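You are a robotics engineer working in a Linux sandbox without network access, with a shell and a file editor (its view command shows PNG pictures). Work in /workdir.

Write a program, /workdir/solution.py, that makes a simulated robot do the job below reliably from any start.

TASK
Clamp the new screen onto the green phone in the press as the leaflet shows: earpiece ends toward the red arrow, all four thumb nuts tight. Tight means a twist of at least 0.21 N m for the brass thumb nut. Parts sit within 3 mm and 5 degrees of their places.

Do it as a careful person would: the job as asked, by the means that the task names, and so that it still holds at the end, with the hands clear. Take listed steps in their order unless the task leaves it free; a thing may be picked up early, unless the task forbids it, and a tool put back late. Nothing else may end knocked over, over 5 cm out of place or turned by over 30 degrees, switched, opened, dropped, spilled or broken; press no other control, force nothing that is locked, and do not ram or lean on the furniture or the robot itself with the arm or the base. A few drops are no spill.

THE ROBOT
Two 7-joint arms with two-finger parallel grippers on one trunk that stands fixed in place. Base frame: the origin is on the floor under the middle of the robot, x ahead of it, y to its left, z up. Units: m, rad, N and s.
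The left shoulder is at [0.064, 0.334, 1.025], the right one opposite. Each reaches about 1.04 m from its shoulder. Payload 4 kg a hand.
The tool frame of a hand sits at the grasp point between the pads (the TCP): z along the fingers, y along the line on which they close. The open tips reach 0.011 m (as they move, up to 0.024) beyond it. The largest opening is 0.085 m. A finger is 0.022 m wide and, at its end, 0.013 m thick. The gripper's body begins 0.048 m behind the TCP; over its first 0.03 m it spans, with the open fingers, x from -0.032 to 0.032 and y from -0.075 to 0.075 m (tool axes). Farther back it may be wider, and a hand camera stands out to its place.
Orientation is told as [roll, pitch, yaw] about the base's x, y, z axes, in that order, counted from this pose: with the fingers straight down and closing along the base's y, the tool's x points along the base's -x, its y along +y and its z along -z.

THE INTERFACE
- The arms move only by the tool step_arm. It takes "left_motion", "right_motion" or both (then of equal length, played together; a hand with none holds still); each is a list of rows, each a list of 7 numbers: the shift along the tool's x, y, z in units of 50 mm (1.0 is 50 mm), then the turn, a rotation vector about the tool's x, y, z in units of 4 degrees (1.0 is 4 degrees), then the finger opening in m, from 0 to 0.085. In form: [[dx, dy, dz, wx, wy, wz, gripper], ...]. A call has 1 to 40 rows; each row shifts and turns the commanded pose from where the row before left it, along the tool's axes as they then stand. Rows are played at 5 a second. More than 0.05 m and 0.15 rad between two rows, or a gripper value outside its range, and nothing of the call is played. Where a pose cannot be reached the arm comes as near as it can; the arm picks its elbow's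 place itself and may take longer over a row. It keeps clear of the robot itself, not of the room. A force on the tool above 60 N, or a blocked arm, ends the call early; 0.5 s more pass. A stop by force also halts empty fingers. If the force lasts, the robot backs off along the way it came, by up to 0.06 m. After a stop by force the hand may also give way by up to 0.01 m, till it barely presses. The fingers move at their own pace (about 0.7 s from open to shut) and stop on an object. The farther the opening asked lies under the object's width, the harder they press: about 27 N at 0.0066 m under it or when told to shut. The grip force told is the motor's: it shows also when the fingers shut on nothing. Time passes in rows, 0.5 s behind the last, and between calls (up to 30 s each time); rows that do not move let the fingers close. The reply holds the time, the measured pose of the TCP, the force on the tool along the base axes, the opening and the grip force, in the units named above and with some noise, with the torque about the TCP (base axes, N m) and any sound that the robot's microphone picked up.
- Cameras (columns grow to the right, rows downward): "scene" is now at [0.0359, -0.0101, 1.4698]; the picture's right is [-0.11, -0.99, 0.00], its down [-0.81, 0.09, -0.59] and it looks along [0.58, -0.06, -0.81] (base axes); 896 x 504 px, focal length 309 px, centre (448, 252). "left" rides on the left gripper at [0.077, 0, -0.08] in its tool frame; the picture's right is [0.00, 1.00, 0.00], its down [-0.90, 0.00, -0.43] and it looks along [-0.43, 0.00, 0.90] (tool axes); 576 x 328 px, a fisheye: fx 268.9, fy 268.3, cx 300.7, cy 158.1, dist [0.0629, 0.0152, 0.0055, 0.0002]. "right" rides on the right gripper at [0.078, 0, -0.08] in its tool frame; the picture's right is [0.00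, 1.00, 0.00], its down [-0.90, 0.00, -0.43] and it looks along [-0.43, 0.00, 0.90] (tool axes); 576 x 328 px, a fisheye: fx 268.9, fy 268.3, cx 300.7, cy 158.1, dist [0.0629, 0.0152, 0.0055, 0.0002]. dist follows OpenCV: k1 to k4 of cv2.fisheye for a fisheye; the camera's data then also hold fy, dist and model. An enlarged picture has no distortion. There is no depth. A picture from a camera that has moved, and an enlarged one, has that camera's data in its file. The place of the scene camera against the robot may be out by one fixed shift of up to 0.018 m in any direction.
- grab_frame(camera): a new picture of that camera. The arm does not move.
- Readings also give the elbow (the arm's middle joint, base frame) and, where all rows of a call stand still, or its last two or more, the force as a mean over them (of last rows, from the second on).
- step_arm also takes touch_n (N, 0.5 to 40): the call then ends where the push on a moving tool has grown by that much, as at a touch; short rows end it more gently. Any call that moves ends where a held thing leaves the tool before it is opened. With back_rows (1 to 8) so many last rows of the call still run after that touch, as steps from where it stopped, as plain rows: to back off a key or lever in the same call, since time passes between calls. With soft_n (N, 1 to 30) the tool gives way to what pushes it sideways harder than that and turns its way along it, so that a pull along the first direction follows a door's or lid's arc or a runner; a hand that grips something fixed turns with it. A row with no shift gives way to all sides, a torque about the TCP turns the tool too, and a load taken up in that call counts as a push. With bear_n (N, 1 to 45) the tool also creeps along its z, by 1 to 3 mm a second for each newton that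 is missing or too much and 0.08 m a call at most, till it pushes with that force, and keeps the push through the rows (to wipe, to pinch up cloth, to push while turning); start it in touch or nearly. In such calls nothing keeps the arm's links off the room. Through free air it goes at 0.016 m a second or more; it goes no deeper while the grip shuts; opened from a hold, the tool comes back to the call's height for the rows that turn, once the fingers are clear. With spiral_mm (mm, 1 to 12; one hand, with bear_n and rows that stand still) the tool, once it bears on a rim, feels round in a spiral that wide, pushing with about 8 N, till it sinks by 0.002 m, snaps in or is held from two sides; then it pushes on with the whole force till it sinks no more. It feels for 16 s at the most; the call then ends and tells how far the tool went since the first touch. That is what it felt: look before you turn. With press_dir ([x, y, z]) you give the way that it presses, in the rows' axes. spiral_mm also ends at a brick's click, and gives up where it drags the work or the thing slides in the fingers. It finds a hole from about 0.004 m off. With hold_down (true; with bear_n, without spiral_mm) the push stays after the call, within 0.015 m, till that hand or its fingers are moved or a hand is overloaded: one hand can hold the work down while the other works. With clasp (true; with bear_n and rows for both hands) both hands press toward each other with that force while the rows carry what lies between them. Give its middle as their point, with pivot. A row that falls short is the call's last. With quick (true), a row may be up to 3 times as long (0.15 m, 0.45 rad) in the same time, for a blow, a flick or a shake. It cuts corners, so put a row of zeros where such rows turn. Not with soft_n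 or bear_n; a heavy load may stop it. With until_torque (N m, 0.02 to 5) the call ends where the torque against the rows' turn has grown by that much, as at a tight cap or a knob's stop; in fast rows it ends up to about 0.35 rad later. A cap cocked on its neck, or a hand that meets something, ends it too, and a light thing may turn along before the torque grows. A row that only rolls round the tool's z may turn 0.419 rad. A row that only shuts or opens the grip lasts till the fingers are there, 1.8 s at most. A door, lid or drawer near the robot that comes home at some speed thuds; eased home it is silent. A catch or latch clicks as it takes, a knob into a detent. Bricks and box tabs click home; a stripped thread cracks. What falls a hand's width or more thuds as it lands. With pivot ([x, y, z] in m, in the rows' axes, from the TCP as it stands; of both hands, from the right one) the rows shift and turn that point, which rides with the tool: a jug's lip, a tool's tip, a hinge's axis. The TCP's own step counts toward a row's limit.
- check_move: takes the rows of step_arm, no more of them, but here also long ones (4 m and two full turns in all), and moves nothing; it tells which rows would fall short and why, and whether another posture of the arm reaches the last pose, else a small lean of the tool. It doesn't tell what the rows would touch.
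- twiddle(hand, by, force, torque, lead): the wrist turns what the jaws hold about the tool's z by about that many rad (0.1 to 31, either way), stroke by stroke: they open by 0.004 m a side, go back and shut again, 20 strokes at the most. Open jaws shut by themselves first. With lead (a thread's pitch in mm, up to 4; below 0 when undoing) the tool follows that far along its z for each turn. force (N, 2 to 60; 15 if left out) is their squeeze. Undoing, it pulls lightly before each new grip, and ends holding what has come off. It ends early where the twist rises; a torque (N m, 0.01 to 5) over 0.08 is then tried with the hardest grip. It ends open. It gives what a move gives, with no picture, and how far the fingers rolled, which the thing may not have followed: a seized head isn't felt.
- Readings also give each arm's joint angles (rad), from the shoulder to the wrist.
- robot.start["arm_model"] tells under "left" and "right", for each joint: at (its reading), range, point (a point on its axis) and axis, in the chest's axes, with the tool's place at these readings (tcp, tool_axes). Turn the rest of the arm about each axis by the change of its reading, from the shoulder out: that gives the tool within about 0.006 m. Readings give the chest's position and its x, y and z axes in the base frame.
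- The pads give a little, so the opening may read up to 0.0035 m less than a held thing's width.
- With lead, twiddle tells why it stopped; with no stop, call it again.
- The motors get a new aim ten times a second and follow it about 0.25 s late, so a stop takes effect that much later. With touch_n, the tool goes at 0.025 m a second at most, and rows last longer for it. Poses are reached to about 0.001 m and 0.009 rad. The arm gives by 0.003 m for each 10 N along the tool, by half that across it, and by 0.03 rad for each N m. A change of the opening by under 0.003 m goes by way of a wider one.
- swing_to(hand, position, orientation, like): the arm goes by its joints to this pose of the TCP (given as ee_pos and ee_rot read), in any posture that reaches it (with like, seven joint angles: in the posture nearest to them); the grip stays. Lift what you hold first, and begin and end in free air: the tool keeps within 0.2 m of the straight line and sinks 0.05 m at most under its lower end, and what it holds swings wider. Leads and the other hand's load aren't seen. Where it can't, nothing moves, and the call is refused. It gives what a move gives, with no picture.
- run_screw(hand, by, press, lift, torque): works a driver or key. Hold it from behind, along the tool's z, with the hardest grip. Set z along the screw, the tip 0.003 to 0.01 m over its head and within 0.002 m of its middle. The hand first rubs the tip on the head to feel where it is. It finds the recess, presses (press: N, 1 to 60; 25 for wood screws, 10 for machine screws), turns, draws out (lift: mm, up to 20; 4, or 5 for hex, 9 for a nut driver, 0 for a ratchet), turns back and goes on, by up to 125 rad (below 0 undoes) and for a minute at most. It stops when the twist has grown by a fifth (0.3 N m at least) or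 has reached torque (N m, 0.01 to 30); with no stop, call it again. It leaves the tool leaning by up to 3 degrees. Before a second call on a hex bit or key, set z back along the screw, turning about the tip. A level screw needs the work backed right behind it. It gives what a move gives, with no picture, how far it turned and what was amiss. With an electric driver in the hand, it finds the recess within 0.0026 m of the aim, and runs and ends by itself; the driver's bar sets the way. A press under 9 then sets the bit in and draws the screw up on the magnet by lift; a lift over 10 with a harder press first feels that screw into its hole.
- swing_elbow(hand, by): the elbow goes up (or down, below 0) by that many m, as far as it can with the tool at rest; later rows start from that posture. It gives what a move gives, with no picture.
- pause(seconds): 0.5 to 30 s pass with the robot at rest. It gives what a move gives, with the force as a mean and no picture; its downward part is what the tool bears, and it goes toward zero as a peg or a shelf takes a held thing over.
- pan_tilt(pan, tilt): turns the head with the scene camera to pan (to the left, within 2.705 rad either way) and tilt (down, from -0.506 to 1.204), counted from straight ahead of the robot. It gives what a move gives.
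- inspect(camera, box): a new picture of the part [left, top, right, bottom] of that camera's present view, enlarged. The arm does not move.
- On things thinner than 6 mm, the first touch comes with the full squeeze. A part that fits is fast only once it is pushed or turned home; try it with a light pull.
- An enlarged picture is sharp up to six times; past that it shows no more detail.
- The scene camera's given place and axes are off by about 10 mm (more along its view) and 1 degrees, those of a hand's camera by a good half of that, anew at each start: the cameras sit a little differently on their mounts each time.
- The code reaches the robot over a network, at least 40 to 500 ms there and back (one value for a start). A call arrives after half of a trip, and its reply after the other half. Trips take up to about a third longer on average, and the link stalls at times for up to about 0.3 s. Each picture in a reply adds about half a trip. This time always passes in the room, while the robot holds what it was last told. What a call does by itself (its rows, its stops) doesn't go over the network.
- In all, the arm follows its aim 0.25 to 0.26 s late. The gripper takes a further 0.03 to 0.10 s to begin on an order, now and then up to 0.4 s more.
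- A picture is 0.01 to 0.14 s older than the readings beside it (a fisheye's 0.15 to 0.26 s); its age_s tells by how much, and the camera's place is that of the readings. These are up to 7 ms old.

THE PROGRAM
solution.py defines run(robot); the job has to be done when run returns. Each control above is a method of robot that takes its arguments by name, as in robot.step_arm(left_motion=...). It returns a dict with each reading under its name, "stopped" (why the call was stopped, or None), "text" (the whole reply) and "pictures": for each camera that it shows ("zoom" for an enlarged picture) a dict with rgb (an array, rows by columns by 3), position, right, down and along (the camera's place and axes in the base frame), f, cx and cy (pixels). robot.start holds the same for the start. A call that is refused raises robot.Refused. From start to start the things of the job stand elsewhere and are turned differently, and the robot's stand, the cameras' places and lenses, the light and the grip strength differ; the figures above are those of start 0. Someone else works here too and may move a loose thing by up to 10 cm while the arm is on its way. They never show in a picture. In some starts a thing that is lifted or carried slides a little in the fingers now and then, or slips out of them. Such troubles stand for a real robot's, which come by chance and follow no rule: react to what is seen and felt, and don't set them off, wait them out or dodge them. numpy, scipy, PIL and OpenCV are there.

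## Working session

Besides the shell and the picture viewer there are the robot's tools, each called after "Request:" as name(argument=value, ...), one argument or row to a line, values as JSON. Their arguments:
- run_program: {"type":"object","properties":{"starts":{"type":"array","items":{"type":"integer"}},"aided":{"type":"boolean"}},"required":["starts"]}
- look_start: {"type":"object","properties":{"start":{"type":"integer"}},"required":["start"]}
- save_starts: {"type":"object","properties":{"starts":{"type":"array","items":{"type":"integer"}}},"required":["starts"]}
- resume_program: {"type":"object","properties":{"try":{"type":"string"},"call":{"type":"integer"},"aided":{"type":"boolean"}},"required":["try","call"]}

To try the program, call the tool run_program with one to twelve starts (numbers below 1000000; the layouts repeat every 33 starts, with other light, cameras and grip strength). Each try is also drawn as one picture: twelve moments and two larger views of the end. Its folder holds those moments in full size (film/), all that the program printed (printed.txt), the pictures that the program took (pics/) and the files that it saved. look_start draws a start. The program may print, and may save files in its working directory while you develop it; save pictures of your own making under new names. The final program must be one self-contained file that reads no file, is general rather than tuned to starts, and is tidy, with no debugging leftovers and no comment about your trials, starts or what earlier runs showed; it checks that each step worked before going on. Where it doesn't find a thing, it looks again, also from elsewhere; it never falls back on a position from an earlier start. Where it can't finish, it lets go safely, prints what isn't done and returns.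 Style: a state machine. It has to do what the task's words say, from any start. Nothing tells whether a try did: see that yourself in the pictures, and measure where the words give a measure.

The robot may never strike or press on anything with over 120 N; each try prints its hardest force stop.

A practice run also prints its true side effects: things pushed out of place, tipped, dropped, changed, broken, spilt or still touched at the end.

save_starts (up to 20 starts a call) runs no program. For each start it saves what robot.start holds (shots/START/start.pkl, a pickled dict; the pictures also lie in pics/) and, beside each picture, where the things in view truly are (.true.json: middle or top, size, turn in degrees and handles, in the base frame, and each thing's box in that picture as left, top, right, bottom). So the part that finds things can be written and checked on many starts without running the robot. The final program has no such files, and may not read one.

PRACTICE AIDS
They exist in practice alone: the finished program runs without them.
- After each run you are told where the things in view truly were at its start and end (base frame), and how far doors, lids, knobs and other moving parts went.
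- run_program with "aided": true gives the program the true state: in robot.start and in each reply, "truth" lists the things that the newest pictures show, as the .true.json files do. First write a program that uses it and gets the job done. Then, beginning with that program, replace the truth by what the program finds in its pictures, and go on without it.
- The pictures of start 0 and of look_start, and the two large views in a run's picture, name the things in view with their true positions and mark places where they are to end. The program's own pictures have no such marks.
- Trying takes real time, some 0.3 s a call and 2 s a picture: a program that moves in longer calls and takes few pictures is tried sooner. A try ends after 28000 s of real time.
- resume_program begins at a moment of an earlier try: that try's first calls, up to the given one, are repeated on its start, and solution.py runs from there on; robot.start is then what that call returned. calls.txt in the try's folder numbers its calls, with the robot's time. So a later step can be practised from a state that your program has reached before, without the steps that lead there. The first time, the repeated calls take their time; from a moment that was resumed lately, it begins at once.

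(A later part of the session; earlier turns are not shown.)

```bash
cd /workdir/dev && cat 70_job.py
```

```text
# ---------------------------------------------------------------- the job

BENCH_GUESS = 0.74          # only for aiming the first pictures; the true height is felt
TOUCH = 4.0                 # N
THREAD_LEAD = 1.25 * MM
SNUG = 0.10                 # N m: as each nut is run down
TIGHT, FIRM = 0.27, 0.37    # N m: the least that will do in the crosswise round that follows, and what is tried first
PLAY = {PAD: 2.0 * MM, PHONE: 2.0 * MM, SCREEN: 0.9 * MM, PLATE: 2.2 * MM, NUT: 2.2 * MM}   # off its seat, at most
PLANS = [(plan_grasp, 4), (plan_pinch, None), (plan_making_room, 2),        # in turn, with the worst cost of a grasp
         (plan_grasp, 20), (plan_making_room, 20), (plan_making_room, None)]
PATIENCE = 24               # tries at one step of the leaflet
ELSEWHERE = [(0.0, 0.0), (0.05, 0.07), (-0.04, -0.03), (0.0, 0.14)]     # shifts of the overviews, in turn


class Job:
    """The state machine. Each state is a method that does one step, checks it, and returns the next state.

    get_ready > measure_up > choose > approach > take > carry > lower > let_go > check > choose ...
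    A nut goes from lower by start_nut to turn_nut; a part that has no room for the fingers goes by slide.
    Any setback leads to recover > survey > choose; the end, good or bad, is finish.
    """

    def __init__(self, robot):
        self.robot = robot
        self.right, self.left = Arm(robot, "right"), Arm(robot, "left")
        self.arm = self.right
        self.bench = None
        self.part = self.grasp = None       # what is being worked on, and how
        self.source = None                  # where the tool takes it
        self.in_hand = None                 # a held part's pose in the tool frame
        self.tries = self.surveys = 0

    def run(self):
        state = self.get_ready
        while state:
            try:
                state = state()
            except (Setback, self.robot.Refused) as setback:
                print(f"{state.__name__}: {setback}")
                self.tries += 1
                state = self.recover if self.tries < PATIENCE else self.finish

    # ------------------------------------------------------------ moving

    def travel(self, goal, then=()):
        """Takes the working hand through the air to the goal, by the first way that is clear.

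        Close to the wall, and where there is no room to swing, it leaves and arrives in straight lines, feeling its way.
        """
        arm, bench = self.arm, self.bench
        load = self.in_hand.to_outer(Thing(self.part.kind, Pose()).footprint()) if self.in_hand else np.zeros((0, 3))
        relief = Relief(bench, without=[self.part] if self.in_hand else [])
        points = np.vstack([HAND, finger_points(arm.opening), load])
        middle = bench.press.pose.p + (-0.04, 0.28 * (arm is self.left), 0.17)
        for room in (0.0, 0.06):
            leave, arrive = (np.array([0, max(bench.wall + 0.02 - pose.to_outer(points)[:, 1].min(), 0), room])
                             + room * unit((middle - pose.p) * (1, 1, 0) + 1e-9) for pose in (arm.aim, goal))
            if leave.any():
                arm.move(arm.aim.shifted(leave), pace=0.005, touch_n=8)
            near = goal.shifted(arrive)
            high = [pose.shifted(0.05 * UP) for pose in (arm.aim, near)]
            hubs = [Pose(middle, facing(pose.yaw + 180)) for pose in (arm.aim, near)]
            for stops in ([], high, hubs[:1], hubs[1:], hubs, [high[0], *hubs, high[1]]):
                postures = [arm.chain.posture([stop], bench.wall) for stop in stops]
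                postures.append(arm.chain.posture([near, goal, *then], bench.wall))
                if (all(posture is not None for posture in postures)
                        and way_is_clear(arm, [arm.joints, *postures], load, relief, bench.wall)
                        and all(map(arm.swing, [*stops, near], postures))):
                    require(not arrive.any() or arm.move(goal, pace=0.005, touch_n=TOUCH), "the hand met something")
                    return
        raise Setback("no clear way")

    def rise(self, height=CRUISE):
        """Lifts the fingers, and what they hold, straight up to where they travel. Tells whether they got there."""
        arm, level = self.arm, self.bench.level if self.bench else BENCH_GUESS
        points = finger_points(arm.opening)
        if self.in_hand:
            points = np.vstack([points, self.in_hand.to_outer(Thing(self.part.kind, Pose()).hull())])
        lift = level + height - arm.aim.to_outer(points)[:, 2].min()
        return lift < 2 * MM or arm.move(arm.aim.shifted(lift * UP), pace=0.005, touch_n=15)

    def switch_to(self, arm):
        if arm is not self.arm:
            self.travel(PARKING[self.arm.name])
            self.arm = arm
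        if arm is self.left and not arm.eye.known:
            self.learn_left_eye()

    def held_width(self):
        return self.part.kind.height if self.grasp.manner == "pinch" else self.part.kind.hold.width

    def holding(self):
        return self.in_hand is not None and abs(self.arm.width - self.held_width()) < 6 * MM

    def unload(self):
        """Sets down what is still held, where it came from if it can get there, and lifts the hand clear."""
        arm = self.arm
        if self.holding() and self.rise():
            try:
                self.travel(self.source.shifted(CRUISE * UP), then=[self.source])
            except Setback as setback:
                print(f"putting the {self.part.kind.name} down where it is: {setback}")
            arm.move(arm.aim.shifted(-0.15 * UP), pace=0.004, touch_n=TOUCH)
        if self.in_hand:
            arm.grip(self.held_width() + 0.008)
            self.part.pose = arm.aim @ self.in_hand
            self.bench.loose.remove(self.part)
            self.bench.lost.append(self.part)
        self.in_hand = None
        self.rise(CRUISE + PLATE.height)

    # ------------------------------------------------------------ looking

    def overview(self, x, y):
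        R = facing(180, 12)
        goal = Pose(np.array([x, y, BENCH_GUESS + 0.43]) - R @ LENS.p, R)
        while self.arm.chain.stretch(goal.p, R) > 0.98:
            goal = goal.shifted(0.01 * unit((self.arm.chain.shoulder - goal.p) * (1, 1, 0)))
        if self.right.eye.known:
            self.travel(goal)
        else:
            require(self.arm.swing(goal), "cannot get over the bench")
        return self.arm.enlarge([105, 0, 495, 170])

    def overviews(self):
        self.switch_to(self.right)
        self.arm.grip(SHUT)
        x, y = self.bench.press.pose.p[:2] + ELSEWHERE[self.surveys % len(ELSEWHERE)]
        self.surveys += 1
        return [self.overview(min(x - 0.03, 0.63), y + side) for side in (0.26, 0.06, -0.14)]

    def views_of(self, fixture, distance, stances):
        views, centre = [], fixture.pose.to_outer([0, 0, fixture.kind.blocks[0, 4]])
        for stance in stances:
            if self.arm.swing(viewpoint(centre, distance, facing(*stance), -0.12)):
                views.append(self.arm.look(fixture.hull(5 * MM)))
        require(views, f"cannot look at the {fixture.kind.name}")
        return views

    def learn_left_eye(self):
        """Finds how the left camera sits and shows colours, by the rack that the right one has measured."""
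        rack = self.bench.rack
        require(rack, "the rack is not in sight")
        self.arm.grip(SHUT)
        balance(self.overview(rack.pose.p[0] - 0.08, rack.pose.p[1] + 0.10), self.bench.level)
        rack.pin()
        views = self.views_of(rack, 0.30, [(270, -5, 0), (0, -5, 10), (320, -15, 0)])
        require(calibrate(rack, views), "the pictures of the rack disagree")
        self.arm.eye.known = True

    def sight(self, expected, others=()):
        """Looks closely at the part, and at the press if that is near. Returns where the tool truly is.

        A nut is too small to share its picture with the press, and between the fingers less of it shows.
        """
        part, press, small = self.part, self.bench.press, self.part.kind is NUT
        part.expect(expected, shift=0.005, lift=0.003, lean=0.05)
        near = np.linalg.norm((expected.p - press.pose.p)[:2]) < 0.08
        hulls = [Thing(part.kind, pose).hull(8 * MM) for pose in (expected, *others)]
        view = self.arm.look(np.vstack(hulls + [press.hull()] * int(near and not small)))
        locate(part, view, others)
        require(part.match > part.kind.sure * (0.6 if small and self.in_hand else 1),
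                f"the {part.kind.name} is not where it should be")
        if near:
            seen = view.tool.inverse() @ part.pose
            view = self.arm.look(press.hull()) if small else view
            press.covers = [part] if part.kind is not PLATE else []
            fit([press], [view], CLOSE_FIT[1:])
            press.covers = []
            view.slack *= press.match > 0.45
            part.pose = view.tool.nudged(view.slack) @ seen
        return view.tool.nudged(view.slack)

    def sight_load(self):
        """Sees how the part sits in the fingers. Returns where the tool truly is."""
        require(self.holding(), f"the {self.part.kind.name} has left the fingers")
        tips = Pose([0, 0, tip_reach(self.arm.width)])
        swung = [self.arm.aim @ tips @ Pose(R=turn("y", angle)) @ tips.inverse() @ self.in_hand for angle in (-10, 10)]
        tool = self.sight(self.arm.aim @ self.in_hand, swung)
        self.in_hand = tool.inverse() @ self.part.pose
        return tool

    # ------------------------------------------------------------ the states: finding things

    def get_ready(self):
        """Puts the left arm aside and finds the press."""
        require(self.left.swing(PARKING["left"]), "cannot put the left arm aside")
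        self.right.grip(SHUT)
        view = self.overview(*np.add((0.50, -0.20), ELSEWHERE[self.tries % len(ELSEWHERE)]))
        balance(view, BENCH_GUESS)
        _, pose = likely_places(PRESS, colour_classes([view], BENCH_GUESS), BENCH_GUESS, 1)[0]
        either_way = [fixture_in(view, PRESS, Pose(pose.p, pose.R @ turn("z", yaw))) for yaw in (0, 180)]
        press = max(either_way, key=lambda press: press.match)
        require(press.match > 0.55, "the press is not in sight")
        press.expect(Pose(press.pose.p, turn("z", press.pose.yaw)), lift=0.02)
        self.bench = Bench(press)
        return self.measure_up

    def measure_up(self):
        """Measures the press and the camera's mount together, feels the bench's height, and finds the parts."""
        arm, bench, press = self.arm, self.bench, self.bench.press
        wide = self.overviews()
        close = self.views_of(press, 0.23, [(340, 12, 0), (260, 5, 12), (100, 5, 12), (180, 20, 0)])
        require(calibrate(press, close), "the pictures of the press disagree")
        fit([press], close + wide, CLOSE_FIT[2:], loose_mount=True)
        bench.survey(wide)

        spots = Relief(bench).flat_spots(0.025, 0.025)
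        spot = spots[np.linalg.norm(spots - press.pose.p, axis=1).argmin()]
        tool = Pose(spot + (tip_reach(arm.width) + 0.004) * UP, facing(180))
        self.travel(tool.shifted(0.05 * UP))
        felt = []
        for _ in range(6):
            arm.move(tool.shifted(0.003 * UP), touch_n=TOUCH)
            require(not arm.move(tool.shifted(-0.012 * UP), pace=0.002, touch_n=3), "nothing is under the fingers")
            felt.append(arm.measured.p[2] - tip_reach(arm.width) - spot[2])
        self.rise()
        require(abs(np.mean(felt)) < 0.004, "the bench is not where it looked to be")
        press.expect(press.pose.shifted(np.mean(felt) * UP), lift=0.0001)
        fit([press], close + wide, CLOSE_FIT[2:], loose_mount=True)
        press.pin()
        arm.eye.known = True
        bench.rack = None
        bench.survey(wide)
        return self.choose

    def survey(self):
        """Finds the loose parts anew."""
        views = self.overviews()
        self.bench.survey(views)
        return self.choose

    def choose(self):
        """Decides what to move next, and how."""
        bench, arms = self.bench, [self.right, self.left]
        self.tries += 1
        if self.tries > PATIENCE:
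            return self.finish
        if len(bench.stack) == len(LEAFLET_ORDER):
            self.part = next((part for part in bench.stack if part.kind is NUT and part.twist < TIGHT), None)
            return self.revisit if self.part else self.finish

        kind, seat = LEAFLET_ORDER[len(bench.stack)], bench.seat()
        parts = sorted((part for part in bench.loose if part.kind.face_up is kind),
                       key=lambda part: (len(bench.in_the_way(part)), part.pose.tilt > 45,
                                         np.linalg.norm(part.pose.p - seat.p)))
        require(parts, f"the {kind.name} is not in sight")
        self.part = parts[0]
        off = self.part.offset_from(seat)
        if self.part.kind is kind and not self.part.inspected and np.linalg.norm(off[:2]) < 6 * MM and abs(off[5]) < 0.1:
            return self.revisit

        seats = [(Pose(seat.p, seat.R @ turn("z", yaw)), 0) for yaw in np.arange(0, 360, kind.alike or 45)]
        blocking = bench.in_the_way(parts[0])
        goals = {}
        for plan, worst in PLANS:
            for self.part in blocking or parts:
                if self.part not in goals:
                    goals[self.part] = spare_goals(arms, self.part, bench) + ([] if blocking or self.part.kind in BACKS else seats)
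                self.grasp = plan(arms, self.part, goals[self.part], bench, worst)
                if self.grasp:
                    return self.lay_flat if self.grasp.manner == "pinch" else self.approach
        raise Setback(f"no way to take the {self.part.kind.name}")

    # ------------------------------------------------------------ the states: moving a part

    def approach(self):
        """Brings the fingers over the part, and makes sure of where it lies."""
        part, bench, planned = self.part, self.bench, self.grasp
        believed, self.source = part.pose, planned.at(part.pose)
        if part.kind in BACKS:
            self.switch_to(self.left)
        self.switch_to(planned.arm)
        self.arm.grip(planned.opening if planned.manner == "carry" else WIDE)
        self.travel(planned.hover(believed, bench.level), then=[self.source])
        end_for_end = Pose(believed.p, believed.R @ turn("z", 180))
        self.sight(believed, nut_poses(believed.to_outer(NUT_MIDDLE)) if part.kind is NUT else [end_for_end])
        bench.settle(part)
        if np.linalg.norm(part.pose.p - believed.p) > 0.006:
            return self.choose
        if planned.manner == "carry":
            self.grasp = plan_grasp([self.arm], part, [(planned.goal, 0)], bench)
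        else:
            self.grasp = plan_slide(planned.manner, [self.arm], part, planned.goal.p - believed.p, bench, bench.tried)
        if not self.grasp:
            return self.choose
        self.source = self.grasp.at(part.pose)
        if np.linalg.norm(spin_between(self.source.R, self.arm.aim.R)) > 0.5:
            self.travel(self.grasp.hover(part.pose, bench.level), then=[self.source])
        return self.take if planned.manner == "carry" else self.slide

    def take(self):
        """Grips the part and lifts it."""
        arm, part = self.arm, self.part
        across = square_to(self.source.R[:, 1], part.base.R[:, 2])
        arm.opening = self.grasp.opening
        require(arm.move(self.grasp.hover(part.pose, self.bench.level), rest=0), f"stopped over the {part.kind.name}")
        arm.move(self.source.shifted(0.014 * across), self.source, pace=0.005, touch_n=TOUCH)
        if (arm.aim.p - self.source.p) @ across > 2.5 * MM:
            self.bench.margin += 1
            raise Setback(f"the fingers met something by the {part.kind.name}")
        arm.grip(part.kind.hold.width - 0.009)
        self.in_hand = self.grasp.tool.inverse()
        require(self.holding(), f"the {part.kind.name} is not between the fingers")
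        require(self.rise(), f"the {part.kind.name} did not come up")
        self.sight_load()
        self.bench.margin = 1
        return self.present if part.kind in BACKS else self.carry

    def present(self):
        """Holds a part that lay face down on its long edge, its face toward the other hand."""
        R = facing(180, 0, 90 if self.arm is self.left else -90)
        askew = np.cross(R @ self.in_hand.R[:, 2], -R[:, 2])[2]
        self.travel(Pose(MEETING + self.bench.level * UP, spin(askew / 2 * UP) @ R))
        require(self.holding(), f"the {self.part.kind.name} has left the fingers")
        return self.take_over

    def take_over(self):
        """Takes that part with the other hand, from the face's side, so that it can be put down face up."""
        giver, kind = self.arm, self.part.kind.face_up
        idle = taker = self.left if giver is self.right else self.right
        part = Thing(kind, giver.aim @ self.in_hand @ Pose(kind.height * UP, turn("x", 180)))
        taker.grip(kind.hold.width + 0.014)
        tool = hold_beside(part, giver.aim)
        posture = taker.chain.posture([tool @ Pose(-CRUISE * UP), tool], self.bench.wall)
        require(posture is not None and taker.swing(tool @ Pose(-CRUISE * UP), posture), "the hands cannot meet")
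        try:
            part = identify_upright(part, taker.look(part.hull(8 * MM)))
            require(part.match > kind.sure, f"the {kind.name} is not where it should be")
            tool = hold_beside(part, giver.aim)
            grasp = plan_setting_down(taker, part, part.pose.inverse() @ tool, self.bench)
            require(grasp, f"no place for the {kind.name}")
            require(taker.move(tool @ Pose(-0.02 * UP), tool, pace=0.005, touch_n=TOUCH), "the hands met something")
            taker.grip(kind.hold.width - 0.009)
            require(abs(taker.width - kind.hold.width) < 4 * MM, f"the {kind.name} is not between the fingers")
            self.bench.loose[self.bench.loose.index(self.part)] = self.part = part
            self.arm, self.grasp, self.in_hand, self.source = taker, grasp, grasp.tool.inverse(), grasp.at(grasp.goal)
            idle = giver
        finally:
            idle.grip(kind.hold.width + 0.014)
            idle.move(idle.aim @ Pose(-CRUISE * UP), pace=0.01)
            require(idle.swing(PARKING[idle.name]), "cannot put the other arm aside")
        return self.carry

    def carry(self):
        """Takes the part over its goal."""
        kind, goal = self.part.kind, self.grasp.goal
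        tool = self.grasp.release @ self.in_hand.inverse()
        lift = self.bench.level + CRUISE - Thing(kind, goal).base.p[2]
        self.travel(tool.shifted(lift * UP), then=onward(kind, tool, goal, self.bench))
        return self.lower

    def lower(self):
        """Lines the part up by sight just over its goal, lowers it till it touches, and looks whether it is in."""
        arm, part, goal, release = self.arm, self.part, self.grasp.goal, self.grasp.release
        relief = Relief(self.bench, without=[part])
        rim = relief.depth(Thing(part.kind, goal).footprint(margin=0.004, spacing=0.002), 0)
        seating = self.bench.is_seat(goal)
        lowered, drift = False, np.zeros(6)
        for attempt in range(12):
            tool = self.sight_load()
            off, wanted = release.step_to(part.pose), release @ self.in_hand.inverse()
            aside = np.linalg.norm(off[:2]) + 0.5 * part.kind.half[0] * abs(off[5])
            propped = max(relief.depth(wanted.to_outer(finger_points(arm.width))), 0)
            require(propped < 6 * MM, f"the {part.kind.name} sits badly in the fingers")
            poised, slack = (max(rim, propped) + 3 * MM) * UP, (0.06 * attempt if seating else 3) * MM
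            if lowered and off[2] < propped + 2.5 * MM and aside < PLAY[part.kind] + slack:
                return self.start_nut if seating and part.kind is NUT else self.let_go
            if not lowered:
                drift = 0.7 * tool.step_to(arm.aim)
            wanted = wanted.nudged(drift)
            lowered = (not lowered and aside < 0.7 * MM + slack and np.linalg.norm(off[3:5]) < (0.02 if seating else 0.06)
                       and (off[2] < poised[2] + 2 * MM or not seating))
            if lowered:
                arm.move(wanted.shifted(-0.003 * UP), pace=0.003, touch_n=3)
            else:
                raised = arm.aim.shifted(max(poised[2] - off[2], 0) * UP)
                level = wanted.shifted(max(poised[2], off[2]) * UP)
                arm.move(*[raised, level] * int(abs(off[2] - poised[2]) > 2 * MM), wanted.shifted(poised),
                         pace=0.005, touch_n=8)
        raise Setback(f"the {part.kind.name} will not go in")

    def let_go(self):
        """Opens the fingers and lifts them clear."""
        self.arm.grip(self.part.kind.hold.width + 0.007)
        self.in_hand, self.part.pose = None, self.grasp.goal
        require(self.rise(), "the fingers are caught")
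        return self.choose if self.part.kind is NUT else self.check

    def slide(self):
        """Pushes the part along from behind, or draws it along under the finger tips."""
        arm, part = self.arm, self.part
        start, shift = self.grasp.at(part.pose), self.grasp.goal.p - part.pose.p
        self.bench.tried.append(start)
        arm.opening = SHUT
        require(arm.move(self.grasp.hover(part.pose, self.bench.level), rest=3), f"stopped over the {part.kind.name}")
        if self.grasp.manner == "push":
            arm.move(start.shifted(0.02 * UP), start, pace=0.005, touch_n=TOUCH)
            require(arm.aim.p[2] < start.p[2] + 1.5 * MM, f"the fingers met something by the {part.kind.name}")
            arm.move(arm.aim.shifted(shift + RUN_UP * unit(shift)), pace=0.004, touch_n=8)
            arm.move(arm.aim.shifted(-2 * MM * unit(shift)), touch_n=8)
        else:
            touched = not arm.move(start.shifted(0.008 * UP), start.shifted(-0.006 * UP), pace=0.004, touch_n=2)
            require(touched and arm.aim.p[2] < start.p[2] + 4 * MM, f"the fingers missed the {part.kind.name}")
            arm.bear(*[arm.aim] * 3, arm.aim.shifted(shift), force=4)
        gone = np.clip((arm.aim.p - start.p) @ shift / (shift @ shift), 0, 1)
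        require(self.rise(), "the fingers are caught")
        part.pose = part.pose.shifted(gone * shift)
        self.bench.margin = 1
        return self.check if np.linalg.norm(shift) < 0.01 else self.survey

    def lay_flat(self):
        """Pinches a slab that stands on edge, and leans it down on a spare place, where it comes to lie face up."""
        part, grasp = self.part, self.grasp
        self.switch_to(grasp.arm)
        arm, self.source, release = self.arm, grasp.at(part.pose), grasp.at(grasp.release)
        arm.grip(grasp.opening)
        self.travel(self.source @ Pose(-0.04 * UP), then=[self.source])
        require(arm.move(self.source, pace=0.005, touch_n=TOUCH), f"the fingers met something by the {part.kind.name}")
        arm.grip(max(part.kind.height - 0.007, 0))
        self.in_hand = grasp.tool.inverse()
        require(self.rise(CRUISE + 0.01) and self.holding(), f"the {part.kind.name} did not come up")
        self.travel(release.shifted(CRUISE * UP), then=[release])
        arm.move(release.shifted(-0.02 * UP), pace=0.004, touch_n=TOUCH)
        arm.grip(grasp.opening)
        self.in_hand, part.pose = None, grasp.goal
        require(arm.move(arm.aim @ Pose(-0.04 * UP), pace=0.005, touch_n=15) and self.rise(), "the fingers are caught")
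        return self.survey

    def revisit(self):
        """Brings the right hand over a part that is in the press already."""
        self.switch_to(self.right)
        self.arm.grip(self.part.kind.hold.width + 0.014)
        height = self.bench.level + CRUISE + 0.012 + tip_reach(self.arm.opening)
        self.travel(Pose([*self.part.pose.p[:2], height], facing(180)))
        return self.turn_nut if self.part.kind is NUT else self.check

    def check(self):
        """Sees where the part has come to lie. One that is nearly in its seat is nudged home."""
        bench, part, seat = self.bench, self.part, self.bench.seat()
        self.sight(part.pose, [Pose(part.pose.p, turn("z", part.pose.yaw))])
        part.inspected = True
        off = part.offset_from(seat)
        aside, askew = np.linalg.norm(off[:2]), abs(off[5])
        if part.kind is not LEAFLET_ORDER[len(bench.stack)] or aside > 5 * MM or askew > 0.06:
            bench.settle(part)
            return self.choose
        high, tilted = (1.1 * MM, 0.016) if part.kind is SCREEN else (2 * MM, 0.025)
        if aside < PLAY[part.kind] + 0.3 * MM and abs(off[2]) < high and np.linalg.norm(off[3:5]) < tilted:
            part.pose = Pose([*part.pose.p[:2], seat.p[2]], turn("z", part.pose.yaw))
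            return self.advance()
        self.tries += 1
        home = -unit(off[:3] * (1, 1, 0)) * (aside + 1.5 * MM)
        self.grasp = part.kind is SCREEN and self.tries < PATIENCE and plan_slide("drag", [self.arm], part, home, bench)
        return self.slide if self.grasp else self.choose

    def advance(self):
        if self.part in self.bench.loose:
            self.bench.loose.remove(self.part)
            self.bench.stack.append(self.part)
        self.tries, self.surveys, self.source, self.bench.tried = 0, 0, None, []
        return self.choose

    # ------------------------------------------------------------ the states: the nuts

    def start_nut(self):
        """Gives the nut half a turn while pressing on it, and tries with a light pull whether the thread has it."""
        arm, stud = self.arm, self.grasp.goal
        arm.bear(*half_turn(arm.aim, stud.p), force=4)
        if arm.move(arm.aim.shifted(0.008 * UP), pace=0.002, touch_n=9) and self.rise() and self.holding():
            self.tries += 1
            require(self.tries < PATIENCE, "the nut does not take on its thread")
            return self.carry
        arm.grip(NUT.hold.width + 0.014)
        self.in_hand, self.part.pose = None, stud.shifted(-2 * MM * UP)
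        return self.turn_nut

    def turn_nut(self):
        """Turns the nut until it is seen down on the plate and has taken the twist that is due."""
        arm, nut, press = self.arm, self.part, self.bench.press.pose
        due = TIGHT if nut in self.bench.stack else SNUG
        stud = press.to_outer([*STUDS[np.linalg.norm(STUDS - press.to_inner(nut.pose.p)[:2], axis=1).argmin()], NUT_SEAT])
        nut.inspected = True
        for attempt in range(7):
            tool = self.sight(Pose([*stud[:2], nut.pose.p[2]]))
            if np.linalg.norm((nut.pose.p - stud)[:2]) > 2.5 * MM or nut.pose.tilt > 6:
                require(self.rise() and nut in self.bench.loose, "a nut is not on its stud")
                return self.choose
            to_go = np.clip(nut.pose.p[2] - stud[2], 0, STUD_TOP - NUT_SEAT)
            if to_go < 2 * MM and nut.twist >= due:
                require(self.rise(), "the fingers are caught")
                return self.advance()
            centred = Pose(stud + (to_go + 4 * MM + tip_reach(NUT.hold.width)) * UP, facing(arm.aim.yaw + 180))
            centred = centred.shifted(0.7 * (arm.aim.p - tool.p))
            above = centred.shifted(max(arm.aim.p[2] - centred.p[2], 0) * UP)
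            require(arm.move(above, centred, pace=0.005, touch_n=8), "the fingers met something by the nut")
            torque = SNUG if due == SNUG else max(FIRM - 0.04 * attempt, TIGHT)
            nut.twist = arm.twiddle(min(31, 4 + 2 * np.pi * to_go / THREAD_LEAD), THREAD_LEAD, torque)
            arm.grip(NUT.hold.width + 0.014)
            nut.pose = Pose(stud + max(to_go + arm.aim.p[2] - centred.p[2], 0) * UP)
        raise Setback("the nut will not go tight")

    # ------------------------------------------------------------ the states: setbacks and the end

    def recover(self):
        """Gets the hand empty and clear, to look at everything afresh."""
        self.unload()
        if self.source:
            self.bench.tried.append(self.source)
            self.source = None
        return self.survey if self.right.eye.known else self.get_ready

    def finish(self):
        """Takes the hand away and says what is left undone."""
        try:
            self.unload()
            if self.right.eye.known:
                self.travel(PARKING[self.arm.name])
        except (Setback, self.robot.Refused) as setback:
            print(f"finish: {setback}")
        stack = self.bench.stack if self.bench else []
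        undone = [f"a {kind.name} is not in place" for kind in LEAFLET_ORDER[len(stack):]]
        undone += ["a nut is not tight" for part in stack if part.kind is NUT and part.twist < TIGHT]
        print("Not done: " + ", ".join(undone) if undone else "Done: the press is loaded and its four nuts are tight.")


def run(robot):
    Job(robot).run()
```

```bash
cd /workdir/dev && cat 50_arm.py 55_plan.py
```

```text
# ---------------------------------------------------------------- the arms

UPPER_ARM, FOREARM, HAND_LENGTH = 0.4208, 0.3144, 0.3095
WIDE = 0.085
ELBOW_ROOM = 0.10


class Setback(Exception):
    """A step did not work out."""


def require(condition, complaint):
    if not condition:
        raise Setback(complaint)


def facing(yaw, pitch=0.0, roll=0.0):
    """Tool axes: fingers down and the camera behind them (toward the robot) at yaw 0."""
    return turn("z", yaw) @ turn("y", pitch) @ turn("x", roll) @ DOWNWARD


class Chain:
    """The joints of one arm, for choosing postures with the elbow up."""

    def __init__(self, model, chest):
        self.at = np.array(model["at"])
        self.points = np.array(model["point"]) + chest
        self.axes = unit(np.array(model["axis"], float))
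        self.limits = np.array(model["range"])
        self.tool = Pose(np.array(model["tcp"]) + chest, np.array(model["tool_axes"]).T)
        self.shoulder = np.r_[self.points[0, :2], self.points[1, 2]]

    def forward(self, angles):
        frame, points, axes = Pose(), [], []
        turns = spin(self.axes * (angles - self.at)[:, None])
        for point, axis, R in zip(self.points, self.axes, turns):
            points.append(frame.to_outer(point))
            axes.append(frame.R @ axis)
            frame = frame @ Pose(point - R @ point, R)
        return frame @ self.tool, np.array(points), np.array(axes)

    def solve(self, goal, seed, swivel):
        angles = np.array(seed, float)
        for _ in range(60):
            tool, points, axes = self.forward(angles)
            error = np.r_[tool.step_to(goal), swivel - angles[2]]
            if np.abs(error).max() < 5e-4:
                return angles
            jacobian = np.vstack([np.cross(axes, tool.p - points).T, axes.T, np.eye(7)[2]])
            step = jacobian.T @ np.linalg.solve(jacobian @ jacobian.T + 1e-4 * np.eye(7), error)
            angles += step * min(1.0, 0.5 / np.abs(step).max())
        return None

    def stretch(self, p, R):
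        """The share of the arm's full length that these tool poses take."""
        return np.linalg.norm(p - HAND_LENGTH * R[..., 2] - self.shoulder, axis=-1) / (UPPER_ARM + FOREARM)

    def posture(self, goals, wall=-np.inf):
        """Joint angles for the first goal from which the others follow, the elbow off the wall; or None."""
        toward = goals[0].p - self.shoulder
        seed = [np.arctan2(toward[1], toward[0]) * self.axes[0, 2], 0.6, 0, 1.3, 0, 1.2, 0]
        for swivel in (0.0, 0.35, -0.35, 0.7, -0.7):
            path = [self.solve(goals[0], seed, swivel)]
            if path[0] is None:
                return None
            path[0][6] = np.radians(wrap(np.degrees(path[0][6])))
            for goal in goals[1:]:
                if path[-1] is not None:
                    path.append(self.solve(goal, path[-1], swivel))
            if (path[-1] is not None and self.forward(path[0])[1][3, 1] > wall + ELBOW_ROOM
                    and np.all((path > self.limits[:, 0] + 0.1) & (path < self.limits[:, 1] - 0.1))):
                return path[0]
        return None


class Arm:
    """One arm, its gripper and its camera. It keeps track of the commanded pose."""

    def __init__(self, robot, name):
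        self.robot, self.name = robot, name
        self.reply = robot.start
        self.chain = Chain(robot.start["arm_model"][name], np.array(robot.start["chest position"]))
        self.lens = robot.start["pictures"][name]
        self.eye = Eye()
        self.aim = self.measured
        self.opening = WIDE

    def reading(self, what):
        return self.reply[f"{self.name}_{what}"]

    @property
    def measured(self):
        return Pose(self.reading("ee_pos"), Rotation.from_euler("xyz", self.reading("ee_rot")).as_matrix() @ DOWNWARD)

    @property
    def joints(self):
        return np.array(self.reading("joint angles"))

    @property
    def width(self):
        return self.reading("gripper_width")

    def rows(self, start, goal, pace):
        step = start.step_to(goal)
        count = int(max(1, np.ceil(np.linalg.norm(step[:3]) / pace), np.ceil(np.linalg.norm(step[3:]) / 0.12)))
        rows = []
        for i in range(count):
            R = start.nudged(step * i / count).R
            rows.append([*(R.T @ step[:3] / count / 0.05), *(np.degrees(R.T @ step[3:] / count) / 4), self.opening])
        return rows

    def play(self, rows, **options):
        rows = [[float(value) for value in row] for row in rows]
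        for first in range(0, len(rows), 40):
            self.reply = self.robot.step_arm(**{f"{self.name}_motion": rows[first:first + 40]}, **options)
            if self.reply["stopped"]:
                return False
        return True

    def still(self, count):
        return [[0, 0, 0, 0, 0, 0, self.opening]] * count

    def move(self, *goals, pace=0.04, rest=1, **options):
        """Straight lines through the goals. Tells whether the last one was reached."""
        lines = list(zip([self.aim, *goals], goals))
        rows = [row for start, goal in lines for row in self.rows(start, goal, pace)]
        arrived = self.play(rows + self.still(rest), **options) and "out of reach" not in self.reply["text"]
        self.aim = goals[-1] if arrived else self.stopped_on(lines)
        return arrived

    def stopped_on(self, lines):
        """The commanded pose after a stop: it lies on the lines, as far along as the tool got."""
        lever = np.array([1, 1, 1, 0.1, 0.1, 0.1])
        aim, least = self.measured, 4 * MM
        for start, goal in lines:
            line, gone = start.step_to(goal) * lever, start.step_to(self.measured) * lever
            along = line * np.clip(gone @ line / max(line @ line, 1e-12), 0, 1)
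            if np.linalg.norm(gone - along) <= least:
                aim, least = start.nudged(along / lever), np.linalg.norm(gone - along)
        return aim

    def bear(self, *goals, force):
        """Goes through the goals while pressing straight down."""
        self.move(*goals, pace=0.003, bear_n=force, press_dir=(self.aim.R.T @ -UP).tolist())
        self.aim = self.aim.shifted((self.measured.p[2] - self.aim.p[2]) * UP)

    def twiddle(self, by, lead, torque):
        """Screws down what lies between the fingers. Tells the twist at which it stopped (0: it did not)."""
        self.reply = self.robot.twiddle(hand=self.name, by=float(by), lead=lead / MM, torque=torque)
        self.aim, self.opening = self.measured, min(self.width, WIDE)
        why = self.reply["stopped"] or ""
        told = re.search(r"about (\d+\.\d+) N m", why)
        return torque if "torque asked for" in why else float(told.group(1)) if told else 0.0

    def swing(self, goal, like=None):
        """Goes to the goal by the joints. Tells whether the arm can."""
        like = self.chain.posture([goal]) if like is None else like
        if like is None:
            return False
        angles = Rotation.from_matrix(goal.R @ DOWNWARD).as_euler("xyz")
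        try:
            self.reply = self.robot.swing_to(hand=self.name, position=goal.p.tolist(),
                                             orientation=angles.tolist(), like=like.tolist())
        except self.robot.Refused:
            return False
        self.aim = self.measured if self.reply["stopped"] else goal
        require(not self.reply["stopped"], self.reply["stopped"])
        return True

    def grip(self, opening):
        self.opening = opening
        self.play(self.still(1))

    def look(self, points):
        """An enlarged picture that takes in these points."""
        inner = (self.aim @ self.eye.mount).to_inner(points)
        across = np.hypot(inner[:, 0], inner[:, 1])
        angle = np.arctan2(across, inner[:, 2])
        bent = angle * np.polyval([*self.lens["dist"][::-1], 1.0], angle ** 2)
        pixels = inner[:, :2] * (self.lens["f"] * bent / np.maximum(across, 1e-9))[:, None]
        pixels += (self.lens["cx"], self.lens["cy"])
        height, width = self.lens["rgb"].shape[:2]
        low = np.clip(pixels.min(0), 0, (width - 40, height - 40))
        high = np.clip(pixels.max(0), low + 40, (width, height))
        return self.enlarge([*low, *high])

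    def enlarge(self, box):
        picture = self.robot.inspect(camera=self.name, box=[int(v) for v in box])["pictures"]["zoom"]
        axes = Rotation.from_matrix(np.array([picture["right"], picture["down"], picture["along"]]).T).as_matrix()
        by_camera = Pose(picture["position"], axes) @ LENS.inverse()
        tool = by_camera.nudged(by_camera.step_to(self.measured) / 2)
        tool = tool.shifted(0.4 * (self.aim.p - tool.p))
        return View(picture, tool, self.eye, self.width)


def viewpoint(target, distance, R, below=0.0):
    """The tool pose with axes R whose camera has the target this far ahead (and `below` rad down)."""
    camera = R @ LENS.R
    place = np.array(target) - distance * (camera @ (0, np.sin(below), np.cos(below)))
    return Pose(place - R @ LENS.p, R)


# ---------------------------------------------------------------- choosing grasps and ways

CRUISE = 0.068          # finger tips and loads travel this high over the bench, above the studs
GIVE = 1.0 * MM         # finger tips may be aimed this far into what a part lies on
LEAST_STRETCH, FULL_STRETCH = 0.39, 0.988
MOST_LEAN = np.radians(62)
SHUT = 0.004            # the opening for looking, feeling and sliding
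RUN_UP = 3 * MM         # pushing fingers come down this far behind a part
FINGERS_APART = 0.029   # along a slab that both hands hold
MEETING = np.array([0.50, 0.03, 0.17])      # over the bench, where one hand passes a part to the other
PARKING = {"left": Pose([0.34, 0.36, 1.08], facing(180)), "right": Pose([0.25, -0.35, 1.14], facing(180))}
LEANS = (0, 12, -12, 25, -25)


def finger_points(opening):
    """Points on the outside of the two fingers' ends, in the tool frame, for one or many openings."""
    side = np.vstack([corners(np.linspace(-11, 11, 5), (0, 4, 8, 12), [0])]
                     + [corners(np.linspace(-half, half, 5), [thick], [-back])
                        for back, half, thick in ((8, 11, 13), (20, 12, 15), (31, 14, 17))]) * MM
    opening = np.asarray(opening)[..., None]
    side = side + np.stack([0 * opening, opening / 2, tip_reach(opening)], axis=-1)
    return np.concatenate([side, side * (1, -1, 1)], axis=-2)


def hand_points():
    """Points on the knuckles, the gripper's body, the camera and the wrist, in the tool frame."""
    knuckles = corners((-16, 0, 16), (-62, -45, 45, 62), [-24])
    body = corners((-26, -9, 9, 26), np.linspace(-68, 68, 8), [-46])
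    camera = corners((45, 62, 79, 96), (-20, 0, 20), (-62, -105))
    wrist = [circles([(0, 0)], radius, z, 12)[0] for radius, z in ((36, -90), (44, -150), (46, -230), (50, -330))]
    return np.vstack([knuckles, body, camera, *wrist]) * MM


HAND = hand_points()


def carried(p, R, points):
    """Points given in many frames at once, in the base frame."""
    return p[:, None] + points @ R.transpose(0, 2, 1)


def over(pose, lowest, height):
    """The pose lifted straight up till a point now at `lowest` is at `height`."""
    return pose.shifted(max(height - lowest, 0.02) * UP)


class Grasp:
    """A way to get a part to a goal: the arm, its tool in the part's frame and the opening to come down with.

    The part is carried, or pinched by its edge, and let go in the pose `release`;
    or it is only pushed, or drawn under the finger tips.
    """

    def __init__(self, manner, arm, tool, opening, goal, release=None, cost=0.0):
        self.manner, self.arm, self.tool, self.opening = manner, arm, tool, opening
        self.goal, self.release, self.cost = goal, release, cost

    def at(self, pose):
        return pose @ self.tool

    def hover(self, pose, level):
        tool = self.at(pose)
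        return over(tool, tool.to_outer(finger_points(self.opening))[:, 2].min(), level + CRUISE)


def square_to(closing, upward):
    """The way out from between fingers that close along these lines, as near to `upward` as may be."""
    return unit(upward - closing * (closing @ upward)[..., None])


def combinations(*ranges):
    return np.array(np.meshgrid(*ranges)).reshape(len(ranges), -1)


def tool_axes(yaw, roll, pitch):
    return Rotation.from_euler("ZXY", np.c_[yaw, roll, pitch], degrees=True).as_matrix() @ DOWNWARD


def flat_holds(part):
    """Tool poses in a slab's or the plate's frame, their openings and costs, and what they get of it when lifted.

    A slab that lies canted may be taken with the hand more upright than itself, so that a finger reaches its low edge.
    """
    kind, hold = part.kind, part.kind.hold
    cant = np.degrees(np.arctan2(part.pose.R[2, 1], part.pose.R[2, 2]))
    yaw, skew, pitch, roll, offset, gap = combinations(
        (0, 180), (0, -10, 10, -18, 18) if kind.slab else [0], (0, -6, 6, -12, 12, -18, 18, -25, 25, -32, 32),
        np.unique(np.round([-3, 3, *np.linspace(0, -np.clip(cant, -22, 22), 5)])) if kind.slab else (0, -6, 6, -12, 12),
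        np.unique(np.linspace(-hold.offset, hold.offset, 7)), (2 * MM, 3.5 * MM) if kind.slab else (3 * MM, 6 * MM))
    R = tool_axes(yaw + skew, np.where(yaw == 180, -roll, roll), pitch)
    first_touch = hold.width / np.cos(np.radians(skew)) + 0.022 * np.tan(np.radians(np.abs(skew)))
    out, middle = square_to(R[:, :, 1], UP), (hold.top + hold.tips) / 2
    sunk = middle - hold.tips - 0.011 * np.abs(R[:, 2, 0]) + hold.width / 2 * np.abs(R[:, 2, 1])
    tips = np.c_[offset, 0 * offset, middle + 0 * offset] - out * (sunk / out[:, 2])[:, None]
    reach = hold.top - hold.tips - tip_reach(hold.width) + tip_reach(first_touch) - 0.003 * np.abs(R[:, 2, 0])
    fussy = 4 if kind is SCREEN else 1
    cost = (0.5 * fussy * (pitch / 15) ** 2 + 0.1 * np.abs(roll) + fussy * (skew / 8) ** 2
            + 0.5 * (offset / 0.02) ** 2 + 0.5 * (gap == gap.min()))
    return tips, R, first_touch + 2 * gap, cost, lambda lift: reach - np.linalg.norm(lift, axis=1)


def nut_holds(nut):
    """The same for a nut, which is always taken across its knurl, from whichever side is up."""
    upward = nut.pose.R[2]
    level = np.degrees(np.arctan2(upward[1], upward[0])) if np.hypot(*upward[:2]) > 0.1 else -nut.pose.yaw
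    options = combinations(np.arange(0, 360, 15) + level, (0, -8, 8), np.arange(-180, 180, 6), (7, 4, 11), (3, 6))
    options = options[:, tool_axes(*options[:3])[:, :, 2] @ upward < -np.cos(MOST_LEAN)]
    (_, roll, _, beyond, gap), R = options, tool_axes(*options[:3])
    tips = NUT_MIDDLE + R[:, :, 2] * beyond[:, None] * MM
    lean = np.arccos(np.minimum(-R[:, :, 2] @ upward, 1))
    cost = 3.5 * lean ** 2 + 0.1 * np.abs(roll) + 0.3 * (beyond != 7) + 0.5 * (gap == 3)

    def bite(lift):
        ridge = (np.outer(np.linspace(*KNURL[1:], 10), UP) - (tips + lift)[:, None]) @ R
        return np.ptp(KNURL[1:]) * np.mean(ramp(-ridge[..., 2], 0, 3 * MM) * (np.abs(ridge[..., 0]) < 0.011), axis=1)

    return tips, R, NUT.hold.width + 2 * gap * MM, cost, bite


def ways_to_hold(part, relief, bench, worst):
    """Those tool poses in the part's frame that have room and get enough of it, with their openings and costs."""
    hold = part.kind.hold
    tips, R, opening, cost, bite = nut_holds(part) if part.kind is NUT else flat_holds(part)
    p, world_R = tips - tip_reach(hold.width) * R[:, :, 2], part.pose.R @ R
    out = square_to(R[:, :, 1], part.base.R[:, 2] @ part.pose.R)
    fingers = np.concatenate([finger_points(opening), finger_points(np.full_like(opening, hold.width))], axis=1)
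    fingers = carried(part.pose.to_outer(p), world_R, fingers)
    held_up = np.maximum(relief.depth(fingers, bench.margin), 0)
    cramped = ramp(relief.depth(fingers, bench.margin + 2) - held_up, 1 * MM, 5 * MM)
    p += out * np.maximum(held_up - GIVE, 0)[:, None]
    world_p, bite = part.pose.to_outer(p), bite(out * held_up[:, None])
    hand = relief.depth(carried(world_p, world_R, HAND), ROOMY)
    cost += 16 * ramp(bite, hold.top - max(hold.tips, 0), 0) ** 2 + 1.5 * cramped + ramp(hand, -15 * MM, -4 * MM)
    for tool in bench.tried:
        cost += 2.5 * ((np.linalg.norm(world_p - tool.p, axis=1) < 0.02) & (np.sum(world_R * tool.R, axis=(1, 2)) > 2.88))
    good = (cost < worst) & (bite >= hold.least) & (hand < -4 * MM)
    return p[good], R[good], opening[good], cost[good]


def releases(kind, goal, R, seating):
    """The poses in which a part is let go at the goal from tools with these axes in its frame, and which will do.

    The fingers close level then: a nut is turned about its axis to suit, and a canted slab is set on its low edge.
    """
    if kind is NUT:
        axes = goal.R @ spin(np.outer(np.arctan2(R[:, 0, 1], R[:, 1, 1]), UP))
        return np.tile(goal.p, (len(R), 1)), axes, (axes @ R)[:, 2, 2] < -np.cos(0.01 if seating else MOST_LEAN)
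    cant = np.arctan(R[:, 2, 1] / R[:, 1, 1]) * kind.slab
    tipped = cant * (not seating)
    return (goal.p + np.outer(kind.half[1] * np.abs(np.sin(tipped)), UP), goal.R @ spin(np.outer(-tipped, (1, 0, 0))),
            np.abs(cant - tipped) < 0.06)


def half_turn(tool, about):
    """Tool poses along half a turn clockwise round the upright through a point."""
    return [Pose(about, turn("z", -angle)) @ tool.shifted(-about) for angle in range(0, 181, 6)]


def onward(kind, tool, goal, bench):
    """The tool poses that follow on one another once a part is over its goal."""
    return half_turn(tool, goal.p)[::15] if kind is NUT and bench.is_seat(goal) else [tool]


def unease(arm, p, R):
    """How awkward these tool poses are for the arm."""
    stretch = arm.chain.stretch(p + 0.05 * UP, R)
    other_hand = PARKING["left" if arm.name == "right" else "right"].p
    possible = ((stretch > LEAST_STRETCH) & (stretch < FULL_STRETCH) & (np.abs(p[:, 1] - arm.chain.shoulder[1]) < 0.66)
                & (np.linalg.norm((p - HAND_LENGTH * R[:, :, 2] - other_hand)[:, :2], axis=1) > 0.21))
    return np.where(possible, ramp(stretch, 0.96, 1.0) + ramp(stretch, 0.45, 0.39) + 0.1 * (1 - R[:, 0, 0]), np.inf)


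def plan_grasp(arms, part, goals, bench, worst=np.inf, without=()):
    """The best grasp that takes the part to one of the goals, given as (pose, extra cost); or None."""
    kind, relief = part.kind, Relief(bench, without=[part, *without])
    covered = kind.slab and relief.depth(part.footprint(kind.blocks[0, 4], -3 * MM) + 1.5 * MM * UP) > 0
    p, R, opening, cost = ways_to_hold(part, relief, bench, worst)
    if covered or len(p) == 0:
        return None
    choices = []
    for goal, extra in goals:
        release_p, release_R, usable = releases(kind, goal, R, bench.is_seat(goal))
        ways = np.flatnonzero(usable)
        end_p, end_R = carried(release_p, release_R, p[:, None])[ways, 0], release_R[ways] @ R[ways]
        propped = relief.depth(carried(end_p, end_R, finger_points(opening[ways])))
        fits = (propped < 4.5 * MM) & relief.admits(carried(end_p, end_R, HAND))
        for arm in arms:
            other_hand = (arm.name == "left") * (1 if extra or kind in (PAD, PHONE) else 6)
            total = (np.where(fits, cost[ways] + extra + other_hand + 2 * ramp(propped, 2 * MM, 4.5 * MM) ** 2, np.inf)
                     + unease(arm, part.pose.to_outer(p[ways]), part.pose.R @ R[ways]) + unease(arm, end_p, end_R))
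            choices += [Grasp("carry", arm, Pose(p[i], R[i]), opening[i], goal, Pose(release_p[i], release_R[i]), price)
                        for price, i in sorted(zip(total, ways))[:12] if np.isfinite(price)]
    for grasp in sorted(choices, key=lambda grasp: grasp.cost):
        paths = ([grasp.hover(part.pose, bench.level), grasp.at(part.pose)],
                 [grasp.hover(grasp.release, bench.level), *onward(kind, grasp.at(grasp.release), grasp.goal, bench)])
        if all(grasp.arm.chain.posture(path, bench.wall) is not None for path in paths):
            return grasp
    return None


def plan_pinch(arms, part, goals, bench, worst):
    """A way to pinch a slab that stands on its long edge, and to lean it down face up on a spare place; or None.

    The hand may be more upright than the slab, which turns to the fingers as they close.
    """
    kind, relief, high = part.kind, Relief(bench, without=[part]), np.sign(part.pose.R[2, 1])
    if not kind.slab or abs(part.pose.R[2, 1]) < 0.4:
        return None
    opening = kind.height + 0.022
    leaning = Pose(0.03 * UP, turn("x", high * (135 if kind in BACKS else 45)))

    def has_room(arm, tool):
        return (relief.admits(tool.to_outer(HAND)) and relief.depth(tool.to_outer(finger_points(opening)), 3) < 0
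                and unease(arm, tool.p[None], tool.R[None])[0] < 1.2
                and arm.chain.posture([tool.shifted(0.04 * UP), tool], bench.wall) is not None)

    for arm, upright, offset, yaw in itertools.product(arms, (0, 12, 25), (0, -15, 15, -30, 30), (0, 180)):
        tips = Pose([offset * MM, high * (kind.half[1] - 0.014), kind.height / 2])
        taking, holding = (tips @ Pose(R=turn("x", high * (angle - 90)) @ facing(yaw)) @ Pose(-tip_reach(opening) * UP)
                           for angle in (upright, 0))
        if has_room(arm, part.pose @ taking):
            for goal, _ in goals:
                if not bench.is_seat(goal) and has_room(arm, goal @ leaning @ holding):
                    return Grasp("pinch", arm, taking, opening, goal, goal @ leaning @ holding @ taking.inverse())
    return None


def pushes(part, shift, relief):
    """Tool poses with shut fingers just behind the part, from which they can push it along; the surest first."""
    ahead, top, found = unit(shift), part.kind.blocks[0, 4], []
    base = part.base
    rear = ((part.footprint() - base.p) @ ahead).min() - RUN_UP
    heading = np.degrees(np.arctan2(ahead[1], ahead[0]))
    for pitch in LEANS:
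        for aside in np.array([0, -8, 8, -16, 16]) * MM:
            for yaw in (0, 180, 90, 270):
                R = facing(heading + yaw, pitch)
                tips = finger_points(SHUT) @ R.T
                front = (tips[tips[:, 2] < tips[:, 2].min() + 0.015] @ ahead).max()
                p = base.p + (rear - front) * ahead + aside * np.cross(UP, ahead)
                swept = tips + p + np.linspace(0, shift + RUN_UP * ahead, 25)[:, None]
                p = p + max(relief.depth(swept).max(), base.p[2] - (tips + p)[:, 2].min() - 0.01) * UP
                met = base.to_inner(tips + p + (RUN_UP + 3 * MM) * ahead)
                bite = np.max((top - met[:, 2]) * np.all(np.abs(met[:, :2]) < part.kind.half, axis=1))
                if bite > 2 * MM:
                    found.append((min(round(bite / MM), 4), Pose(p, R)))
    return [tool for _, tool in sorted(found, key=lambda pair: -pair[0])]


def drags(part):
    """Tool poses with the finger tips on the middle of the part's top."""
    top = min(part.kind.height, part.kind.hold.top)
    for pitch in LEANS:
        for yaw in (0, 180, 90, 270, 45, 135, 225, 315):
            R = facing(yaw, pitch)
            yield part.base @ Pose((top + 0.011 * abs(R[2, 0])) * UP - tip_reach(SHUT) * R[:, 2], R)


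def plan_slide(manner, arms, part, shift, bench, tried=()):
    """A way to push or draw the part along by this level shift that does not begin at a place tried; or None."""
    relief, goal = Relief(bench, without=[part]), part.pose.shifted(shift)
    for arm in arms:
        for tool in pushes(part, shift, relief) if manner == "push" else drags(part):
            slide = Grasp(manner, arm, part.pose.inverse() @ tool, SHUT, goal)
            path = [slide.hover(part.pose, bench.level), tool, slide.at(goal)]
            tips = tool.to_outer(tip_reach(SHUT) * UP)
            if (all(np.linalg.norm(tips - other.to_outer(tip_reach(SHUT) * UP)) > 0.012 for other in tried)
                    and all(relief.admits(pose.to_outer(HAND))
                            and relief.depth(pose.to_outer(finger_points(SHUT))) < GIVE for pose in path)
                    and arm.chain.posture(path, bench.wall) is not None):
                return slide
    return None


def plan_making_room(arms, part, goals, bench, worst):
    """The shortest slide after which the part can be gripped (with no `worst`: any slide at all); or None."""
    relief = Relief(bench, without=[part])
    underside = part.footprint(margin=-2 * MM, spacing=0.003)
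    for distance in (0.015, 0.03, 0.055, 0.08):
        for angle in range(0, 360, 45):
            shift = distance * turn("z", part.base.yaw + angle)[:, 0]
            swept = np.vstack([underside + share * shift for share in np.linspace(0, 1, 9)])
            moved = Thing(part.kind, part.pose.shifted(shift))
            if (relief.depth(swept) < max(relief.depth(underside), 0) + 1.5 * MM
                    and relief.under(moved.footprint()).min() > bench.level - MM
                    and (not worst or plan_grasp(arms, moved, goals, bench, worst, without=[part]))):
                for manner in ("push", "drag"):
                    slide = plan_slide(manner, arms, part, shift, bench, bench.tried)
                    if slide:
                        return slide
    return None


def spare_places(part, bench, best, count):
    """Level places, the nearest to `best` first, where the part may be put down and easily taken again."""
    relief, (half_x, half_y) = Relief(bench, without=[part]), part.kind.half
    places = []
    for yaw, room in ((0, (half_x + 0.01, half_y + 0.018)), (90, (half_y + 0.018, half_x + 0.01))):
        places += [Pose(p, turn("z", yaw)) for p in relief.flat_spots(*room) if p[2] < bench.level + 5 * MM]
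    if bench.rack and part.kind.slab:
        slots = [bench.rack.pose @ Pose([x, y, RACK.height]) for x, y in four(0.074, 0.046)]
        places += [slot for slot in slots if relief.depth(Thing(part.kind, slot).footprint(0, 0.012, 0.005)) < MM]
    chosen = []
    for place in sorted(places, key=lambda place: np.linalg.norm(place.p - best)):
        if len(chosen) < count and all(np.linalg.norm(place.p - other.p) > 0.05 for other in chosen + [part.pose]):
            chosen.append(place)
    return chosen


def spare_goals(arms, part, bench):
    """Where and how the part may be put down on its way, as (pose, extra cost).

    An upturned nut is righted by two quarter turns: onto its rim, in such a way that it can be taken on from there.
    """
    goals, best = [], bench.press.pose.p + (-0.05, 0.2 * (part.kind is NUT and part.pose.tilt > 45), 0)
    for rank, place in enumerate(spare_places(part, bench, best, 4)):
        extra = 3 + 4 * np.linalg.norm(place.p - bench.press.pose.p)
        if part.kind is not NUT:
            goals += [(Pose(place.p, place.R @ turn("z", yaw)), extra) for yaw in (0, 180)]
            continue
        upright, on_rim, upturned = (
            [(nut_pose(place.p + height * UP, yaw, tip), extra + price) for yaw in range(0, 360, 45)]
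            for tip, height, price in ((0, NUT_MIDDLE[2], 0), (-90, KNURL[0], 5), (180, KNURL[2] - NUT_MIDDLE[2], 11)))
        goals += upright
        if part.pose.tilt > 45 and rank < 2:
            goals += upturned + [goal for goal in on_rim
                                 if plan_grasp(arms[:1], Thing(NUT, goal[0]), upright, bench, 4, without=[part])]
    return goals


def plan_setting_down(arm, part, tool, bench):
    """A way to put a slab that is held already, by this tool pose in its frame, on a spare place; or None."""
    relief = Relief(bench, without=[part])
    for place in spare_places(part, bench, np.r_[MEETING[:2], bench.level], 20):
        for yaw in (0, 180):
            goal = Pose(place.p, place.R @ turn("z", yaw))
            grasp, end = Grasp("carry", arm, tool, part.kind.hold.width + 0.007, goal, goal), goal @ tool
            if (unease(arm, end.p[None], end.R[None])[0] < 0.8 and relief.admits(end.to_outer(HAND))
                    and arm.chain.posture([grasp.hover(goal, bench.level), end], bench.wall) is not None):
                return grasp
    return None


def hold_beside(part, other):
    """The tool pose that takes a slab from its face's side, clear of the other hand's fingers, the camera ahead."""
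    taken = part.pose.to_inner(other.to_outer(tip_reach(part.kind.hold.width) * UP))[0]
    p = [taken - np.copysign(FINGERS_APART, taken), 0, part.kind.hold.tips + tip_reach(part.kind.hold.width)]
    return part.pose @ Pose(p, facing(180 * (part.pose.R[0, 0] > 0)))


def way_is_clear(arm, postures, load, relief, wall):
    """Whether the hand, its load and the elbow clear everything while the joints turn from posture to posture."""
    fine = np.vstack([finger_points(arm.opening), load])
    for first, last in zip(postures, postures[1:]):
        depths = []
        for share in np.linspace(0, 1, 25):
            tool, joints, _ = arm.chain.forward(first + share * (last - first))
            depths.append(max(relief.depth(tool.to_outer(np.vstack([HAND, fine])), ROOMY),
                              wall + ELBOW_ROOM - 0.03 - joints[3, 1]))
        leaving, arriving = np.minimum.accumulate(depths), np.minimum.accumulate(depths[::-1])[::-1]
        if np.any(depths > np.maximum(np.maximum(leaving, np.minimum(arriving, 0)) + 1.5 * MM, -0.012)):
            return False
    return True
```

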